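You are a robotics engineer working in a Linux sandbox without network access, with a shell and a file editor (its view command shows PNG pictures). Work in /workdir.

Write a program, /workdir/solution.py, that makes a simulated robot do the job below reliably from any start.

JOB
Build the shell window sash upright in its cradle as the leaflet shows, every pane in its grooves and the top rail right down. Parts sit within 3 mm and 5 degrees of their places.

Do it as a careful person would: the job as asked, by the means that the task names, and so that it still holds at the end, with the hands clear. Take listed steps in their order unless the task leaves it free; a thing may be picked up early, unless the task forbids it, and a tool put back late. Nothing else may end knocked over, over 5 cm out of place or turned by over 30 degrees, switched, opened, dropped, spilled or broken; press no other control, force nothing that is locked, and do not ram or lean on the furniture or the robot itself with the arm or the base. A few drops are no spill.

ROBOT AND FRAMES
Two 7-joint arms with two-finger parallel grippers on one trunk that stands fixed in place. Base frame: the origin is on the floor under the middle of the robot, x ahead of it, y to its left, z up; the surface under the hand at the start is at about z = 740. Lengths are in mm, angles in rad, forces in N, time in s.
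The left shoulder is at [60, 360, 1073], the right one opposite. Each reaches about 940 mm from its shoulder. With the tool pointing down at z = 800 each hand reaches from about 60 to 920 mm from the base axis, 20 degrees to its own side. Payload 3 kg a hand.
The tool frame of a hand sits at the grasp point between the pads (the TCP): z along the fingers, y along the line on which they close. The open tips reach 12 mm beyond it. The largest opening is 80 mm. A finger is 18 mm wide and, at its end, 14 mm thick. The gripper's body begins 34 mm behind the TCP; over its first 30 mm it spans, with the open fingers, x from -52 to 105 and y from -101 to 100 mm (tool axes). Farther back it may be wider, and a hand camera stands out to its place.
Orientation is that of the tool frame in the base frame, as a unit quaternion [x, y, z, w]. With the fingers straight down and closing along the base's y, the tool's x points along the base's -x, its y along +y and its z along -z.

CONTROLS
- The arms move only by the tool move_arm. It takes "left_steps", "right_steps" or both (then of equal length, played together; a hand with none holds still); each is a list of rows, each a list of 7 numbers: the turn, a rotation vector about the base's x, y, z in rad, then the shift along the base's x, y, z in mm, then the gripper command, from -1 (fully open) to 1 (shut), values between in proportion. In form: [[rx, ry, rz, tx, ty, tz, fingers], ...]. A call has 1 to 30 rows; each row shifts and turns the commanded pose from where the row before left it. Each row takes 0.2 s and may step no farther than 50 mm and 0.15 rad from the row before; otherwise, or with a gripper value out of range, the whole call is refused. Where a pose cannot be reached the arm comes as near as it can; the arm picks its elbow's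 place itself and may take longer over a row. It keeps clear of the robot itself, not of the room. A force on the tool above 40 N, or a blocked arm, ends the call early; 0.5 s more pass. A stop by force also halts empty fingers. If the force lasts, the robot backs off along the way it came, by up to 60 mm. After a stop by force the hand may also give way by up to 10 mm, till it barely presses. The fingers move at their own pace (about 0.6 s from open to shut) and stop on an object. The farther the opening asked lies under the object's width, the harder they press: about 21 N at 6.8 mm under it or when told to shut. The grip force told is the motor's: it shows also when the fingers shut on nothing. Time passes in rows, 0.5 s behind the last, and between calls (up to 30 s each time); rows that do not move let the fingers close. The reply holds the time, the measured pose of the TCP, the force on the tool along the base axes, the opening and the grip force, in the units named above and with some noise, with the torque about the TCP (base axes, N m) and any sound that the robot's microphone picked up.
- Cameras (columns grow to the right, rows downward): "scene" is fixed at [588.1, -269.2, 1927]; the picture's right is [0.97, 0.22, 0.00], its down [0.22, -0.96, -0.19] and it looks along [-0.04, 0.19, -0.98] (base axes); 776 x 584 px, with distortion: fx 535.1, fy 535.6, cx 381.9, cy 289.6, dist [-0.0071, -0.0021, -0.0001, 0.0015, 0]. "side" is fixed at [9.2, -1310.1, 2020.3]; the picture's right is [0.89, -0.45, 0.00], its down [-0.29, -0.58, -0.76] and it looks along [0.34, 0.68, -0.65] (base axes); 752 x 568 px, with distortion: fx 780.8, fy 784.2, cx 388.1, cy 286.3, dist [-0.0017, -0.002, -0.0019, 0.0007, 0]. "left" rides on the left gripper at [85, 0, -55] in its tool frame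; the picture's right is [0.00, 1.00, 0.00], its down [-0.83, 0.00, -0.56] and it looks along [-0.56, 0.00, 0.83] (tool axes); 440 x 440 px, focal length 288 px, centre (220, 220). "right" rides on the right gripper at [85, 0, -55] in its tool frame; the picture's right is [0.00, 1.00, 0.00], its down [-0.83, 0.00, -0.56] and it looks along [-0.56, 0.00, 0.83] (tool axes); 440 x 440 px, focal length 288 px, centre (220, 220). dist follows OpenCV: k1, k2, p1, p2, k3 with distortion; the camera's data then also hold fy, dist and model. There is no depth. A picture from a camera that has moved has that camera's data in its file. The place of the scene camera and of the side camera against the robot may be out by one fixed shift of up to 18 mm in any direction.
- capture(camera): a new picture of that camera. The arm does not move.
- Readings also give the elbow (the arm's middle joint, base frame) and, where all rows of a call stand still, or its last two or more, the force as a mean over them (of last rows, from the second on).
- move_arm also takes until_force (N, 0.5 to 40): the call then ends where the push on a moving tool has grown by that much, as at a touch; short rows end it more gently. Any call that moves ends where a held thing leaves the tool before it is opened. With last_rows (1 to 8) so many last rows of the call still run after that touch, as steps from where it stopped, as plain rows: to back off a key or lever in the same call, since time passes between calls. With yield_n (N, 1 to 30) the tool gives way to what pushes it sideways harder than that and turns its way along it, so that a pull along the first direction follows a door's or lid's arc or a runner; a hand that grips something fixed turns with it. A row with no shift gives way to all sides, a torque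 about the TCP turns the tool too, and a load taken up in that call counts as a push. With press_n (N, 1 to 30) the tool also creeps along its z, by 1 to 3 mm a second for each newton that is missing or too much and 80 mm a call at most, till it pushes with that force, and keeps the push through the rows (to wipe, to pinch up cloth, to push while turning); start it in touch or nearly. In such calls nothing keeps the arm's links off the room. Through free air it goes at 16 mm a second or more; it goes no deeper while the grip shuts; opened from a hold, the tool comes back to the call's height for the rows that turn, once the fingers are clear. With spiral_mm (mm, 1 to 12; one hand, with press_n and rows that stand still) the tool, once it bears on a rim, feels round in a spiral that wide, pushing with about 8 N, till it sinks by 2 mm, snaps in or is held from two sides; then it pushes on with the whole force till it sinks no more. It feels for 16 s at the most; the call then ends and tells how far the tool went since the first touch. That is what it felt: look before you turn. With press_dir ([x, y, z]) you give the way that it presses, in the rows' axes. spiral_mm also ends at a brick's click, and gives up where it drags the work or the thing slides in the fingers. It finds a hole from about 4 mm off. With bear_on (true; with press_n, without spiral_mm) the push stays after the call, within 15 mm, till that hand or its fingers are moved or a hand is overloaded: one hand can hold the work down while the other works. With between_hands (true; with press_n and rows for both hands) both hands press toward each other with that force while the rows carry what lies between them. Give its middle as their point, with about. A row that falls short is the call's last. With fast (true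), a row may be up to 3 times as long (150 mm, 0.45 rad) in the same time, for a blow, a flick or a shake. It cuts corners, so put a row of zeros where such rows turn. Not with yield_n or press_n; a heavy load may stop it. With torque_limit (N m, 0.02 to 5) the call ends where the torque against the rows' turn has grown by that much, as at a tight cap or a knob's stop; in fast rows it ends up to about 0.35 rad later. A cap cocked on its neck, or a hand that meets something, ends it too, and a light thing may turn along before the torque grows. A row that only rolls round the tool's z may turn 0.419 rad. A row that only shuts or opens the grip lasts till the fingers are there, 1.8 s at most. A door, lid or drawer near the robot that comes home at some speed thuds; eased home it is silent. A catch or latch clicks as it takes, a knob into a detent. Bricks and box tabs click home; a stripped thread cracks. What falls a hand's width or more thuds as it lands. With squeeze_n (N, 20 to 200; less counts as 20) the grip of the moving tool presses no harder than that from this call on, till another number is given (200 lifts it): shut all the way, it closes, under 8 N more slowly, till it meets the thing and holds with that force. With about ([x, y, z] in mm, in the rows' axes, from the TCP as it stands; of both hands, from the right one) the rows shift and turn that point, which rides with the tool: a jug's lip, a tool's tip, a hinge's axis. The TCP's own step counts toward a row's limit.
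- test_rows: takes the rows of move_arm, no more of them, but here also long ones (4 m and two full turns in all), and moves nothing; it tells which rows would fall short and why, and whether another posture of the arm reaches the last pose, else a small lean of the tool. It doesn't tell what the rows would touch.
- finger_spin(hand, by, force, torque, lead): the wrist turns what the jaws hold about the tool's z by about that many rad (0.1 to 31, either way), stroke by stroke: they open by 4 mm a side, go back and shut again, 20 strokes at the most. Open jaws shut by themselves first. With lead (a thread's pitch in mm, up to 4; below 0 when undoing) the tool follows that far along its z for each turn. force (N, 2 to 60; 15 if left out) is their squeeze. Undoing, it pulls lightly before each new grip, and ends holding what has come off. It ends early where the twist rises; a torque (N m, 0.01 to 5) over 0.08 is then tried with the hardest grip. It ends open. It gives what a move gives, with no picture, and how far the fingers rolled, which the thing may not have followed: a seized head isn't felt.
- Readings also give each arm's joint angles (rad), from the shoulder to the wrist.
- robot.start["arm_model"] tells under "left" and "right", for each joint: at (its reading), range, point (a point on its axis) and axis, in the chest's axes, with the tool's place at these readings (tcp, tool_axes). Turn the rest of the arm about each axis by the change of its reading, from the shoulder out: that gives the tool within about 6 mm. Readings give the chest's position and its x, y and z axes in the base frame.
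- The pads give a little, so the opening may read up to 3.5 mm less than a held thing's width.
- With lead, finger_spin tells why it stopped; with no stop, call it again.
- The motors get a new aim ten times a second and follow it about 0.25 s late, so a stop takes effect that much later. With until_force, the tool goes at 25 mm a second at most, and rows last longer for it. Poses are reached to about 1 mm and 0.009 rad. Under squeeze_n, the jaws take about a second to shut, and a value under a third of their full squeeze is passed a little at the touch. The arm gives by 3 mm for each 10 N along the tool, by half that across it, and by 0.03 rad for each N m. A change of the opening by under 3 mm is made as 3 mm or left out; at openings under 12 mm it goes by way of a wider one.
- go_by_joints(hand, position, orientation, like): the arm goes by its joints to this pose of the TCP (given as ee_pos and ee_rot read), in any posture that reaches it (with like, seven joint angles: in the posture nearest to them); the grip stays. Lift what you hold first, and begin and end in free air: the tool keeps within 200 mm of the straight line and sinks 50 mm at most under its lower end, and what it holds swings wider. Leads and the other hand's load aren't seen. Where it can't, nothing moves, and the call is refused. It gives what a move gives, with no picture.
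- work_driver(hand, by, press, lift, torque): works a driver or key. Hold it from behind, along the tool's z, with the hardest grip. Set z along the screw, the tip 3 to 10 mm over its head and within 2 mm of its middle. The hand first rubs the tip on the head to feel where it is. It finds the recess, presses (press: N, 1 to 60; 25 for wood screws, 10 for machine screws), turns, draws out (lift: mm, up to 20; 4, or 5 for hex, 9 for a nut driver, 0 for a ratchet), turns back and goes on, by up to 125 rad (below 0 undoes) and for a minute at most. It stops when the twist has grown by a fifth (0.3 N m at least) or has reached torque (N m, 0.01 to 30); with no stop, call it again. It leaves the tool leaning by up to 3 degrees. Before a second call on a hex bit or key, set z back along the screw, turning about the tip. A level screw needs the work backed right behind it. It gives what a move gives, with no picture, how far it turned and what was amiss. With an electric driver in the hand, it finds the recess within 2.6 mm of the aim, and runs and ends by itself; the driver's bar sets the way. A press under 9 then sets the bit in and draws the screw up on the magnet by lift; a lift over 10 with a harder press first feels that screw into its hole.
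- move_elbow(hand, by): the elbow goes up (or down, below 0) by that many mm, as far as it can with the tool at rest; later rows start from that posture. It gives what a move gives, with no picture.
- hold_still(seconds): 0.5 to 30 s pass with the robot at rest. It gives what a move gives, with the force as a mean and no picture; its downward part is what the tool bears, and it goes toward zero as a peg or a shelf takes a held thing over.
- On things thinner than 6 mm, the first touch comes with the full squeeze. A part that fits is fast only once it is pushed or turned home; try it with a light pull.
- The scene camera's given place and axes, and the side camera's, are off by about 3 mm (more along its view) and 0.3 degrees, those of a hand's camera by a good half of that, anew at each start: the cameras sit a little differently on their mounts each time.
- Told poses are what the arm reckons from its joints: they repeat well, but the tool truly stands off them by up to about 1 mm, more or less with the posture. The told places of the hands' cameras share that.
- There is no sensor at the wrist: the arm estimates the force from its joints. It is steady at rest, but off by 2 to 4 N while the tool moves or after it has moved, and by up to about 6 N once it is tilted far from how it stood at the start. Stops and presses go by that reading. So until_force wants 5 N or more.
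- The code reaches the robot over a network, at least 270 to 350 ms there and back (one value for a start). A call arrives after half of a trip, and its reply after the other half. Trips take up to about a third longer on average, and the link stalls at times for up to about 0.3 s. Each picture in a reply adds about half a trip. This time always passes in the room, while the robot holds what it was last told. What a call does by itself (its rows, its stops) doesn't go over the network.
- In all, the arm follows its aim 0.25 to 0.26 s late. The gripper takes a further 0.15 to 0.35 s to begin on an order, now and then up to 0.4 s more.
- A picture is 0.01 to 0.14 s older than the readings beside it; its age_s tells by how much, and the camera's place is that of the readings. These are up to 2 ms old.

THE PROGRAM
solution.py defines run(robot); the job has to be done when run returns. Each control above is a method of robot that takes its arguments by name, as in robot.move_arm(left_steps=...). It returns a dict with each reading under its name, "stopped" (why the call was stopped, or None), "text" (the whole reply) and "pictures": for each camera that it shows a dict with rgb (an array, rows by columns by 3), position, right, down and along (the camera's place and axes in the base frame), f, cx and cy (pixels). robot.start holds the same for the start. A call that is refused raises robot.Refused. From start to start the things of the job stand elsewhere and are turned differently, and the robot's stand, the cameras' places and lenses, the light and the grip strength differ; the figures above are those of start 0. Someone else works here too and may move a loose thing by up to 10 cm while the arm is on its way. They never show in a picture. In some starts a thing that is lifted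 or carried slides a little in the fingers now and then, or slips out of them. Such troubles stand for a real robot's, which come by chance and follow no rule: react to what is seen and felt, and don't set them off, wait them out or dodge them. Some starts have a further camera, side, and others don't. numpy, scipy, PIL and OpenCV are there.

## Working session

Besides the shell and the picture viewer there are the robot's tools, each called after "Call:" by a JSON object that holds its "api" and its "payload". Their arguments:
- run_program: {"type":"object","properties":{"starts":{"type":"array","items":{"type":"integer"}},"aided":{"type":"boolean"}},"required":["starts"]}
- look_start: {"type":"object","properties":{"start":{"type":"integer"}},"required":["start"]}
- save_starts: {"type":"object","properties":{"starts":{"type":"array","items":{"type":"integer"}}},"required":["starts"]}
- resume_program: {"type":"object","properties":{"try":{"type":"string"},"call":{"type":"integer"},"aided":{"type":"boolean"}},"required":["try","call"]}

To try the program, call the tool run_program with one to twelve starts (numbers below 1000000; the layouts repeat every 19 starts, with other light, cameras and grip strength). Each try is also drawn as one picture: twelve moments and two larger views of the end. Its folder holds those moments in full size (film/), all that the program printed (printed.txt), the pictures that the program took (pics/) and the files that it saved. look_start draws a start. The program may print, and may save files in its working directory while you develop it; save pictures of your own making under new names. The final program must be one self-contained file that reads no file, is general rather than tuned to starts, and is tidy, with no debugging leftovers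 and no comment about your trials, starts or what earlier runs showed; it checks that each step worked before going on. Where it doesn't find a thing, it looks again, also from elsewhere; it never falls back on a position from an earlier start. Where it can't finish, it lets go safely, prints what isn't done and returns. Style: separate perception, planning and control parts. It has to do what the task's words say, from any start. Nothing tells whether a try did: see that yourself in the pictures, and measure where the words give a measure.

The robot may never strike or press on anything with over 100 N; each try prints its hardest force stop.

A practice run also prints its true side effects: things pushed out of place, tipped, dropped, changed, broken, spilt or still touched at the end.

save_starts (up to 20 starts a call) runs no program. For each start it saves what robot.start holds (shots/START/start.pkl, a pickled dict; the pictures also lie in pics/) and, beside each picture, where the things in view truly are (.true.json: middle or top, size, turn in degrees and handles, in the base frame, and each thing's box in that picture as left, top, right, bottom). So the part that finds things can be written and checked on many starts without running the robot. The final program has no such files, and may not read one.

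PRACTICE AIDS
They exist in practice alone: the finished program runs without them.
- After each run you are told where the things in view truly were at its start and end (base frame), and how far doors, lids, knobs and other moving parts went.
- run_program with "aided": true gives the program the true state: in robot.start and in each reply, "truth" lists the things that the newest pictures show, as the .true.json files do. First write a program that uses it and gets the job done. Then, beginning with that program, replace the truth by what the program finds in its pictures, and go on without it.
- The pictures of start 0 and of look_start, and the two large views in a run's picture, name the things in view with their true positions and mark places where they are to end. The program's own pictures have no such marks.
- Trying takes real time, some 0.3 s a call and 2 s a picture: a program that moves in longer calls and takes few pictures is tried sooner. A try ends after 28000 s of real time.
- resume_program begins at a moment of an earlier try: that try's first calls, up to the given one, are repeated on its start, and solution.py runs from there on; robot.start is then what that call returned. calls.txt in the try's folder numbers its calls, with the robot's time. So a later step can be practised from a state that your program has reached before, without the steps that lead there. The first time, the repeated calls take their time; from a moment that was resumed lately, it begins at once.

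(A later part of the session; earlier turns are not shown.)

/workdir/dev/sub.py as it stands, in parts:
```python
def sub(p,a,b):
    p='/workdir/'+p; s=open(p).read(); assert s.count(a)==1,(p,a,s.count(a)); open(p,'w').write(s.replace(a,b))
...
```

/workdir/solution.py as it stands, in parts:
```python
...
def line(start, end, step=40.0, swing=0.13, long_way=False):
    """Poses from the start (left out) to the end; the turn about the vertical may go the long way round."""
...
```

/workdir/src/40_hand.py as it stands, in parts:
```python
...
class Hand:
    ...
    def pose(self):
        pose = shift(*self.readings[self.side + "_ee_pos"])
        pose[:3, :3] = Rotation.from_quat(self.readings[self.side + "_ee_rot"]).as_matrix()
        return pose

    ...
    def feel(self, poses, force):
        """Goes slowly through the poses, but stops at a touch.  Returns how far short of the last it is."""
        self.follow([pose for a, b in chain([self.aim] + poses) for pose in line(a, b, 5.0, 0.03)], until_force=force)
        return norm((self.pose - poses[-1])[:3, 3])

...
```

View /workdir/v/a.png

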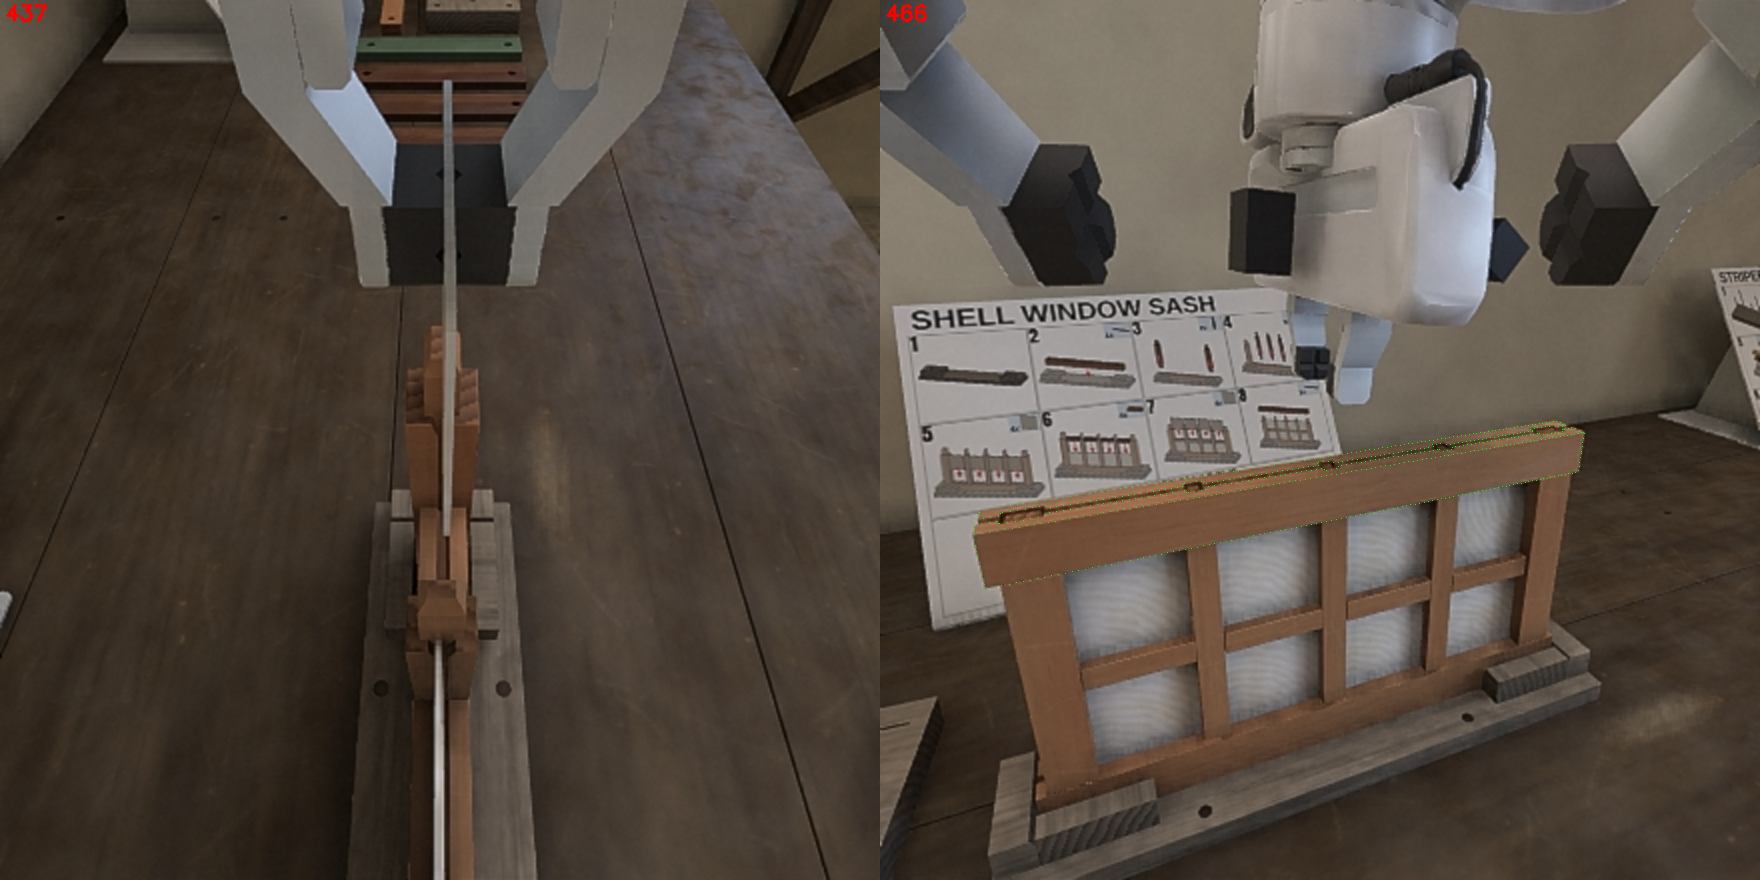

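```bash
cd /workdir && cat mk.sh && wc -l src/*.py && cat src/40_hand.py
```

```text
#!/bin/bash
cd /workdir; cat src/*.py > solution.py
if [ "$1" != final ]; then cat dev/hook.py >> solution.py; fi
if [ -n "$1" ] && [ "$1" != final ]; then cat "$1" >> solution.py; fi
python -m py_compile solution.py && wc -l solution.py
    20 src/00_head.py
   343 src/10_geometry.py
   218 src/20_fit.py
   278 src/21_find.py
    96 src/22_track.py
   228 src/30_arm.py
   470 src/31_plan.py
   201 src/40_hand.py
   200 src/41_eyes.py
   243 src/42_job.py
  2297 total


# =============================================================================
# Control: the hands
# =============================================================================

class Setback(Exception):
    """A move or a check did not work out."""


class Slip(Setback):
    """A part left the hand."""


class Hand:
    """Moves one hand, and knows what it holds."""

    def __init__(self, robot, side, readings):
        self.robot, self.side, self.readings = robot, side, readings
        self.arm = Arm(robot.start, side)
        self.mount = camera_mount(robot.start["pictures"][side], self.width)
        self.aim, self.opening = self.pose, 80.0
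        self.part = self.in_hand = None

    @property
    def pose(self):
        pose = shift(*self.readings[self.side + "_ee_pos"])
        pose[:3, :3] = Rotation.from_quat(self.readings[self.side + "_ee_rot"]).as_matrix()
        return pose

    @property
    def joints(self):
        return np.array(self.readings[self.side + "_joint angles"])

    @property
    def width(self):
        return self.readings[self.side + "_grip_width"]

    @property
    def parked(self):
        return norm((self.pose - self.arm.rest)[:3, 3]) < 10

    @property
    def drift(self):
        """How far the arm has strayed from its elbow-up posture."""
        joints = self.arm.posture(self.pose)
        return 0.0 if joints is None else np.abs(joints - self.joints).max()

    def bodies(self):
        """The hand and its load as (shape, pose in the tool frame)."""
        hand = [(hand_shape(round(max(self.width, self.opening))), np.eye(4))]
        return hand + ([(self.part.shape, self.in_hand)] if self.part else [])

    def look(self):
        picture = self.robot.capture(camera=self.side)["pictures"][self.side]
        return View(picture, self.mount, self.width)

    def row_to(self, pose):
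        """The row that brings the aim to the pose, in the figures that the robot takes."""
        spin, step = rotvec(pose @ inverse(self.aim)).round(4), (pose - self.aim)[:3, 3].round(1)
        self.aim = moved_to(turn(*spin) @ self.aim, *(self.aim[:3, 3] + step))
        return spin.tolist() + step.tolist() + [1 - self.opening / 40]

    def follow(self, poses, **options):
        """Runs through the poses.  Returns why it ended early, or None."""
        for first in range(0, len(poses), 30):
            rows = [self.row_to(pose) for pose in poses[first:first + 30]]
            try:
                reply = self.robot.move_arm(**{self.side + "_steps": rows}, **options)
            except self.robot.Refused as refusal:
                self.aim = self.pose
                raise Setback(f"a move was refused: {refusal}") from None
            self.readings.update(reply)
            trouble = reply["stopped"] or ("out of reach" if "out of reach" in reply["text"] else None)
            trust = 1.0 if trouble else 0.0 if options else 0.25
            self.aim = self.aim @ twist(trust * difference(self.aim, self.pose))
            if self.part and self.width < (0.3 if self.part.kind == "pane" else 8.0):
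                kind, self.part = self.part.kind, None
                raise Slip(f"the {kind} slipped out of the {self.side} hand")
            if trouble:
                return trouble
        return None

    def move(self, poses):
        trouble = self.follow(poses)
        if trouble:
            raise Setback(f"the {self.side} arm was stopped: {trouble}")

    def go(self, pose, step=20.0):
        self.move(line(self.aim, pose, step))

    def feel(self, poses, force):
        """Goes slowly through the poses, but stops at a touch.  Returns how far short of the last it is."""
        self.follow([pose for a, b in chain([self.aim] + poses) for pose in line(a, b, 5.0, 0.03)], until_force=force)
        return norm((self.pose - poses[-1])[:3, 3])

    def touch(self, pose, force):
        """Feels its way to a pose.  The force is an estimate, so a touch counts when felt twice in one place."""
        short = np.inf
        for _ in range(6):
            before, short = short, self.feel([pose], force)
            if min(short, before - short) < 2:
                break
        return short

    def wipe(self, pose, force):
        """Goes level to over or under the pose, bearing down on what the fingertips rest on."""
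        self.follow(line(self.aim, moved_to(pose, z=self.aim[2, 3]), 8.0), press_n=force, press_dir=[0, 0, -1])
        self.aim = self.pose

    def set_fingers(self, opening):
        self.opening = opening
        self.follow([self.aim])

    def straighten(self):
        """Brings the elbow back up."""
        pose = self.pose
        try:
            self.readings.update(self.robot.go_by_joints(
                hand=self.side, position=pose[:3, 3].tolist(), like=self.arm.posture(pose).tolist(),
                orientation=Rotation.from_matrix(pose[:3, :3]).as_quat().tolist()))
        except self.robot.Refused:
            self.readings.update(self.robot.move_elbow(hand=self.side, by=300))
        self.aim = self.pose


class Hands:
    """Takes the two hands about, clear of the things and of each other."""

    def __init__(self, robot):
        readings = dict(robot.start)
        self.both = {side: Hand(robot, side, readings) for side in SIDES}
        self.world = None

    def __getitem__(self, side):
        return self.both[side]

    def __iter__(self):
        return iter(self.both.values())

    def other(self, hand):
        return self.both[other_side(hand.side)]

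    def room(self, hand, things=True):
        other, world = self.other(hand), self.world
        bounds = (world.wall, world.end) if world else (1000.0, np.inf)
        return Room(world.things() if world and things else [], *bounds, (other.arm, other.joints))

    def route(self, hand, *stops):
        lane = self.world.lane if self.world else 450.0
        return find_route(hand.arm, hand.joints, hand.aim, stops, self.room(hand), hand.bodies(), lane)

    def travel(self, hand, *stops):
        """Goes to the first stop, fit to go on to the others.  The other hand makes way where it is near or
        no route is clear; failing that, this one starts from its rest."""
        room = self.room(hand, things=False)
        postures = [joints for joints in map(hand.arm.posture, stops) if joints is not None]
        gaps = [room.gap(hand_shape(80), pose, table=False) for pose in stops]
        if min(gaps + [room.arm_gap(hand.arm.balls(joints)) - 20 for joints in postures]) < 30:
            self.park(self.other(hand))
        poses = self.route(hand, *stops)
        for one in (self.other(hand), hand, self.other(hand)):
            if poses is None and self.park(one):
                poses = self.route(hand, *stops)
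        if poses is None:
            raise Setback(f"no clear route for the {hand.side} hand")
        hand.move(poses)

    def park(self, hand):
        """Brings a hand to its rest, elbow up.  Tells whether there was a route."""
        poses = [] if hand.parked else self.route(hand, hand.arm.rest)
        if poses is None:
            return False
        hand.move(poses)
        if hand.drift > 0.25:
            hand.straighten()
        return True

    def look(self, hand):
        view, other = hand.look(), self.other(hand)
        view.screens.append((hand_shape(round(other.width)), other.pose))
        return view

    def look_at(self, hand, target, stances):
        """A picture of the target from the first (distance, yaw, slope) that the hand can get to, or None."""
        room, tries = self.room(hand), 0
        hand.opening = 80.0
        for distance, yaw, slope in stances:
            pose = viewpoint(np.array(target, float), distance, deg(yaw), deg(slope))
            joints = hand.arm.posture(pose)
            within_reach = hand.arm.slack(joints) > 0.1
            if within_reach and min(room.gap(hand_shape(80), pose), room.arm_gap(hand.arm.balls(joints))) > 30:
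                poses, tries = self.route(hand, pose), tries + 1
                if poses:
                    hand.move(poses)
                    return self.look(hand)
                if tries == 3:
                    self.park(hand)
                if tries == 8:
                    break
        return None
```

```bash
cd /workdir && cat src/42_job.py && grep -n "def line" -A14 src/10_geometry.py src/3*.py | head -40
```

```text
# =============================================================================
# Control: the job
# =============================================================================

class Builder:
    """Works through the leaflet's steps."""

    def __init__(self, robot):
        self.hands = Hands(robot)
        self.lookout = Lookout(self.hands)
        self.planner = Planner({hand.side: hand.arm for hand in self.hands})
        self.steps = leaflet_steps()
        self.standing_high = []
        self.misses = collections.Counter()

    @property
    def world(self):
        return self.hands.world

    # ---- loose parts ----

    def approach(self, way):
        """Brings the hand to the part and, unless the camera is then edge on to it, looks at it again."""
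        hand, part = self.hands[way.side], way.part
        if hand.drift > 0.6:
            self.hands.park(hand)
        hand.opening = way.opening
        self.hands.travel(hand, way.before(LOOK_RISE), way.take)
        if not way.sidelong and not self.lookout.find_again(hand, part):
            raise Setback(f"a {part.kind} was not where it had been")
        way.take = part.pose @ inverse(way.in_hand)

    def take(self, way):
        hand, part = self.hands[way.side], way.part
        self.approach(way)
        hand.go(way.before(32))
        trouble = "the fingers met something on the way to"
        if hand.touch(way.take, 9) < 2.5:
            hand.set_fingers(0)
            trouble = None if hand.width > 0.35 and -3.6 < hand.width - way.width < 2 else "the fingers closed amiss at"
        if trouble:
            self.misses[part] += 1
            if part.racked and self.misses[part] > 1 and hand.width <= 0.35:
                self.world.loose.remove(part)
            hand.set_fingers(max(way.opening, min(hand.width + 10, 80)))
            hand.go(way.before(LOOK_RISE))
            raise Setback(f"{trouble} a {part.kind}")
        hand.part, hand.in_hand = part, way.in_hand
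        self.world.loose.remove(part)

    def release(self, hand):
        hand.part = None
        hand.set_fingers(min(hand.width + 12, 80))
        hand.go(raised(hand.aim, 70), 35.0)

    def lay_down(self, way):
        """Sets the part down.  A pane then falls over, and has to be looked for."""
        hand, part = self.hands[way.side], way.part
        self.hands.travel(hand, way.hover, way.put)
        hand.touch(raised(way.put, -0.5), 8)
        part.pose = Thing(part.kind, way.goal).flat
        self.world.loose += [part] * (part.kind != "pane")
        self.release(hand)

    def drag(self, way):
        hand, part = self.hands[way.side], way.part
        self.approach(way)
        hand.set_fingers(0)
        hand.go(raised(way.take, 25))
        hand.touch(raised(way.take, -3), 7)
        if (hand.pose - way.take)[2, 3] < (5 if part.lies_flat else 15):
            hand.wipe(way.put, 10)
            part.pose = way.goal
        hand.go(raised(hand.aim, LOOK_RISE))
        self.lookout.search(part.centre)

    # ---- building ----

    def build_in(self, way):
        hand, place, world = self.hands[way.side], way.place, self.world
        flip = inverse(world.goal(place)) @ way.goal
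        self.hands.travel(hand, way.hover, way.put)
        for attempt in range(8):
            in_hand = self.lookout.locate_held(hand, place, attempt)
            if in_hand is None:
                continue
            seat = world.goal(place) @ flip @ inverse(in_hand)
            lift = self.planner.least_lift(way, seat, place.slide, world.room())
            if lift is None:
                hand.go(raised(hand.aim, 30))
                raise Setback(f"the {place.name} lies badly in the hand")
            hand.feel([world.cradle.pose @ pose @ flip @ inverse(in_hand) for pose in place.path(lift, attempt)], 12)
            if hand.pose[2, 3] - seat[2, 3] < place.slide + 1:
                world.built[place] = Thing(place.kind, world.goal(place))
                self.release(hand)
                if self.seat(place, self.hands.other(hand)):
                    return
                way.part.pose = world.goal(place)
                raise Setback(f"the {place.name} is not in its place")
            hand.go(moved_to(hand.aim, z=seat[2, 3] + place.rise), 10.0)
        self.misses[place] += 1
        raise Setback(f"the {place.name} did not go in")

    def seat(self, place, watcher):
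        """Checks that a part is right down, and presses it if it is not.  Where no finger gets at it,
        the parts that follow push it down.  Tells whether the part is there at all."""
        height = self.lookout.height(watcher, place)
        for _ in range(3):
            hand = height is not None and height >= place.play and self.press(place, height)
            if hand:
                height = self.lookout.height(self.hands.other(hand), place)
            else:
                break
        if height is None:
            del self.world.built[place]
            return False
        self.standing_high = [place] * int(height > place.play + 1)
        return True

    def press(self, place, height):
        """Presses a built part down with the shut fingertips.  Returns the hand that did it, if one could."""
        part, hand = self.world.built[place], None
        for along, forward in {"rail": [(114, 0), (-114, 0), (38, 0)], "bar": [(0, 6)]}.get(place.kind, [(0, 0)]):
            point = moved_to(self.world.cradle.pose @ shift(along, forward) @ place.pose, z=part.top + height)[:3, 3]
            found = self.planner.pressing(self.world, part, point, height + 3)
            if found:
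                hand, tool = self.hands[found[0]], found[1]
                hand.opening = 0.0
                self.hands.travel(hand, raised(tool, 80), raised(tool, -height))
                hand.go(raised(tool, 15))
                hand.touch(raised(tool, -height - 7), 7 if place.kind == "pane" else 20)
                hand.go(raised(tool, 80))
        return hand

    # ---- the order of things ----

    def attempt(self, way):
        """Makes one move of the job; if it goes wrong, frees the hand and finds out how things lie."""
        try:
            if way.drags:
                self.drag(way)
            else:
                self.take(way)
                (self.build_in if way.place else self.lay_down)(way)
        except Setback as setback:
            print(setback)
            self.planner.failed.append(way)
            self.recover(way, setback)

    def recover(self, way, setback):
        hand, part = self.hands[way.side], way.part
        for attempt in range(4):
            try:
                if isinstance(setback, Slip):
                    return self.trace(way)
                if hand.part and part.kind == "pane" and attempt < 2:
                    return self.build_in(way)
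                if hand.part:
                    self.put_back(way)
                return self.lookout.search(part.centre)
            except Setback as another:
                setback = another
                print(setback)
        raise Setback(f"the {part.kind} could not be dealt with")

    def trace(self, way):
        """Finds a part that has slipped.  It may lie near the hand, have dropped back into its slot, lie anywhere,
        or have dropped into its place."""
        hand, part, world = self.hands[way.side], way.part, self.world
        point = hand.pose[:3, 3]
        views = self.lookout.look_round(point)
        if part.racked and "pane" in self.lookout.missing() and norm((point - part.centre)[:2]) < 25:
            world.loose.append(part)
            self.lookout.inspect(part)
        self.lookout.look_everywhere(views)
        if way.place and part.kind in self.lookout.missing() and norm((point - way.put[:3, 3])[:2]) < 25:
            world.built[way.place] = Thing(part.kind, world.goal(way.place))
            self.seat(way.place, self.hands.other(hand))

    def put_back(self, way):
        """Lays a held part down where it came from, or else on a free spot."""
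        world, part, way.in_hand = self.world, way.part, self.hands[way.side].in_hand
        spots = itertools.islice(self.planner.free_spots(world, part), 60)
        for pose in itertools.chain([] if part.kind == "pane" else [part.pose], spots):
            if self.planner.laying(way, pose, world.room()) < np.inf:
                return self.lay_down(way)
        raise Setback(f"there is no spot on which to put the {part.kind} down")

    def fill(self, steps):
        """Fills the places of the first of the steps."""
        places, searches, views = steps[0], 0, []
        for _ in range(4 * len(places) + 10):
            empty = [place for place in places if place not in self.world.built]
            if not empty:
                return
            if any(self.misses[place] > 3 for place in empty):
                break
            first = empty == places and places[0].kind in ("stile", "mullion")
            way = first and self.planner.clearing(self.world, steps) or self.planner.next_way(self.world, empty)
            if way:
                views = []
                self.attempt(way)
            elif searches < 2:
                searches += 1
                views += self.lookout.overview((FROM_ABOVE, ASLANT)[searches - 1])
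                self.lookout.take_stock(views, searches == 2)
            else:
                raise Setback(f"no part can be brought to the place of the {empty[0].name}")
        raise Setback(f"there were too many setbacks at the {empty[0].name}")

    def build(self):
        self.lookout.survey()
        for index in range(len(self.steps)):
            self.fill(self.steps[index:])

    def withdraw(self):
        """Sets down what the hands still hold, well away from the table's edges, and takes them away."""
        for hand in sorted(self.hands, key=lambda one: one.part is None) * 2:
            try:
                if hand.part:
                    inland = moved_to(hand.aim, self.world.lane - 50, self.world.cradle.centre[1])
                    hand.move(self.hands.route(hand, inland) or [])
                    hand.touch(moved_to(hand.aim, z=TABLE), 8)
                    self.release(hand)
                self.hands.park(hand)
            except Setback as setback:
                print(setback)

    def undone(self):
        empty = [place for step in self.steps for place in step if not self.world or place not in self.world.built]
        return [place.name for place in self.standing_high + empty]


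def run(robot):
    builder = Builder(robot)
    try:
        builder.build()
    except Setback as setback:
        print("Giving up:", setback)
    builder.withdraw()
    print("Not done: " + ", ".join(builder.undone()) if builder.undone() else "The sash is built.")
src/30_arm.py:168:def line(start, end, step=40.0, swing=0.13, long_way=False):
src/30_arm.py-169-    """Poses from the start (left out) to the end; the turn about the vertical may go the long way round."""
src/30_arm.py-170-    yaw = wrap(yaw_of(end) - yaw_of(start))
src/30_arm.py-171-    yaw -= 2 * np.pi * np.sign(yaw) * (long_way and abs(yaw) > 0.3)
src/30_arm.py-172-    lean = rotvec(inverse(start) @ turn(z=-yaw) @ end)
src/30_arm.py-173-    count = int(max(norm(end[:3, 3] - start[:3, 3]) / step, (abs(yaw) + norm(lean)) / swing)) + 1
src/30_arm.py-174-    poses = []
src/30_arm.py-175-    for share in np.arange(1, count + 1) / count:
src/30_arm.py-176-        poses.append(turn(z=share * yaw) @ start @ turn(*(share * lean)))
src/30_arm.py-177-        poses[-1][:3, 3] = start[:3, 3] + share * (end[:3, 3] - start[:3, 3])
src/30_arm.py-178-    return poses
src/30_arm.py-179-
src/30_arm.py-180-
src/30_arm.py-181-def routes(arm, start, end, lane):
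src/30_arm.py-182-    """Chains of poses from the start to the end: over the top, along the lane in front of the sash, by the hub,
```

```bash
cd /workdir/dev && cat > e.py <<'EOF'
from sub import *
sub('src/40_hand.py', '''        """Feels its way to a pose.  The force is an estimate, so a touch counts when felt twice in one place."""
        short = np.inf
        for _ in range(6):
            before, short = short, self.feel([pose], force)
''', '''        """Feels its way to a pose, the last bit at a creep.  The force is an estimate, so a touch counts when
        it is felt twice in one place."""
        short = np.inf
        for _ in range(6):
            before, short = short, self.feel(line(self.aim, pose, 2.0)[-5:], force)
''')
EOF
python e.py; cd /workdir && ./mk.sh final && grep -n '_log\|pickle\|open(\|truth' solution.py; awk 'length>120' solution.py | wc -l; cat src/00_head.py; sed -n 1,140p src/10_geometry.py
```

```text
2298 solution.py
0
"""Builds the shell window sash in its cradle.

The order is the leaflet's: bottom rail, stiles, mullions, lower panes, short
bars, upper panes, top rail.  Lengths are in mm, angles in rad, and a pose is
a 4 x 4 matrix.  The parts of the file:

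  geometry    poses, and the shapes of the parts and of the hand
  perception  finds things in pictures and fits their shapes to edges
  planning    arm kinematics, clearance, grips and paths
  control     moves the arms and works through the job, checking each step
"""
import collections
import functools
import itertools

import cv2
import numpy as np
from scipy.spatial import ConvexHull, cKDTree
from scipy.spatial.transform import Rotation


# =============================================================================
# Geometry
# =============================================================================

TABLE = 740.0
SIGNS = (-1, 1)
deg = np.radians
norm = np.linalg.norm


def shift(x=0.0, y=0.0, z=0.0):
    pose = np.eye(4)
    pose[:3, 3] = x, y, z
    return pose


def turn(x=0.0, y=0.0, z=0.0):
    """The pose that turns by this rotation vector."""
    pose = np.eye(4)
    pose[:3, :3] = cv2.Rodrigues(np.array([x, y, z], float))[0]
    return pose


def twist(six):
    return shift(*six[:3]) @ turn(*six[3:])


def inverse(pose):
    back = np.eye(4)
    back[:3, :3] = pose[:3, :3].T
    back[:3, 3] = -pose[:3, :3].T @ pose[:3, 3]
    return back


def apply(pose, points):
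    return np.asarray(points, float) @ pose[:3, :3].T + pose[:3, 3]


def rotvec(matrix):
    return cv2.Rodrigues(np.ascontiguousarray(matrix[:3, :3]))[0].ravel()


def difference(pose, other):
    """Shift and turn from one pose to the other, in the first one's axes."""
    step = inverse(pose) @ other
    return np.r_[step[:3, 3], rotvec(step)]


def heading(pose):
    return np.arctan2(pose[1, 0], pose[0, 0])


def wrap(angle):
    return (angle + np.pi) % (2 * np.pi) - np.pi


def roll_of(pose):
    return np.arctan2(pose[2, 1], pose[2, 2])


def spot_of(pose):
    """The level pose on the table under a pose."""
    return shift(*pose[:2, 3], TABLE) @ turn(z=heading(pose))


def moved_to(pose, x=None, y=None, z=None):
    pose = pose.copy()
    pose[:3, 3] = [old if new is None else new for old, new in zip(pose[:3, 3], (x, y, z))]
    return pose


def raised(pose, by):
    return shift(z=by) @ pose


DOWN = np.diag([-1.0, 1.0, -1.0, 1.0])
HALF_TURN = turn(z=np.pi)


def corners(xs, ys, zs):
    return np.array(list(itertools.product(xs, ys, zs)), float)


def box(x, y, z):
    return corners((-x, x), (-y, y), (-z, z))


def column(radius, zs):
    return [(radius * np.cos(a), radius * np.sin(a), z) for a in (np.arange(8) + 0.5) * np.pi / 4 for z in zs]


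def chain(points):
    return list(zip(points[:-1], points[1:]))


def ring(points):
    return chain(list(points) + [points[0]])


def rectangle(xs, ys, z):
    return ring([(xs[0], ys[0], z), (xs[1], ys[0], z), (xs[1], ys[1], z), (xs[0], ys[1], z)])


def mirrored(things, axes):
    """The point lists together with their mirror images along the named axes."""
    things = [np.array(thing, float) for thing in things]
    for name in axes:
        flip = np.array([-1.0 if name == axis else 1.0 for axis in "xyz"])
        things += [thing * flip for thing in things]
    return things


def box_edges(xs, ys, zs):
    posts = [((x, y, zs[0]), (x, y, zs[1])) for x in xs for y in ys]
    return rectangle(xs, ys, zs[0]) + rectangle(xs, ys, zs[1]) + posts


class Shape:
    """A thing as convex solids (its bulk) and line segments (its visible edges)."""

    def __init__(self, solids, edges=(), spacing=1.2):
        self.solids = [np.array(solid, float) for solid in solids]
        self.planes = [np.unique(ConvexHull(solid).equations.round(6), axis=0) for solid in self.solids]
        self.corners = np.vstack(self.solids)
        self.low, self.high = self.corners.min(0), self.corners.max(0)
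        points, tangents = [np.zeros((0, 3))], [np.zeros((0, 3))]
        for start, end in np.array(edges, float):
            length = norm(end - start)
            count = max(1, int(length / spacing))
            points.append(start + np.outer((np.arange(count) + 0.5) / count, end - start))
            tangents.append(np.tile((end - start) / length, (count, 1)))
        self.points, self.tangents = np.vstack(points), np.vstack(tangents)

    @classmethod
    def joined(cls, members):
        """One shape made of several (shape, pose)."""
        whole = cls([apply(pose, solid) for shape, pose in members for solid in shape.solids])
        whole.points = np.vstack([apply(pose, shape.points) for shape, pose in members])
        whole.tangents = np.vstack([shape.tangents @ pose[:3, :3].T for shape, pose in members])
```

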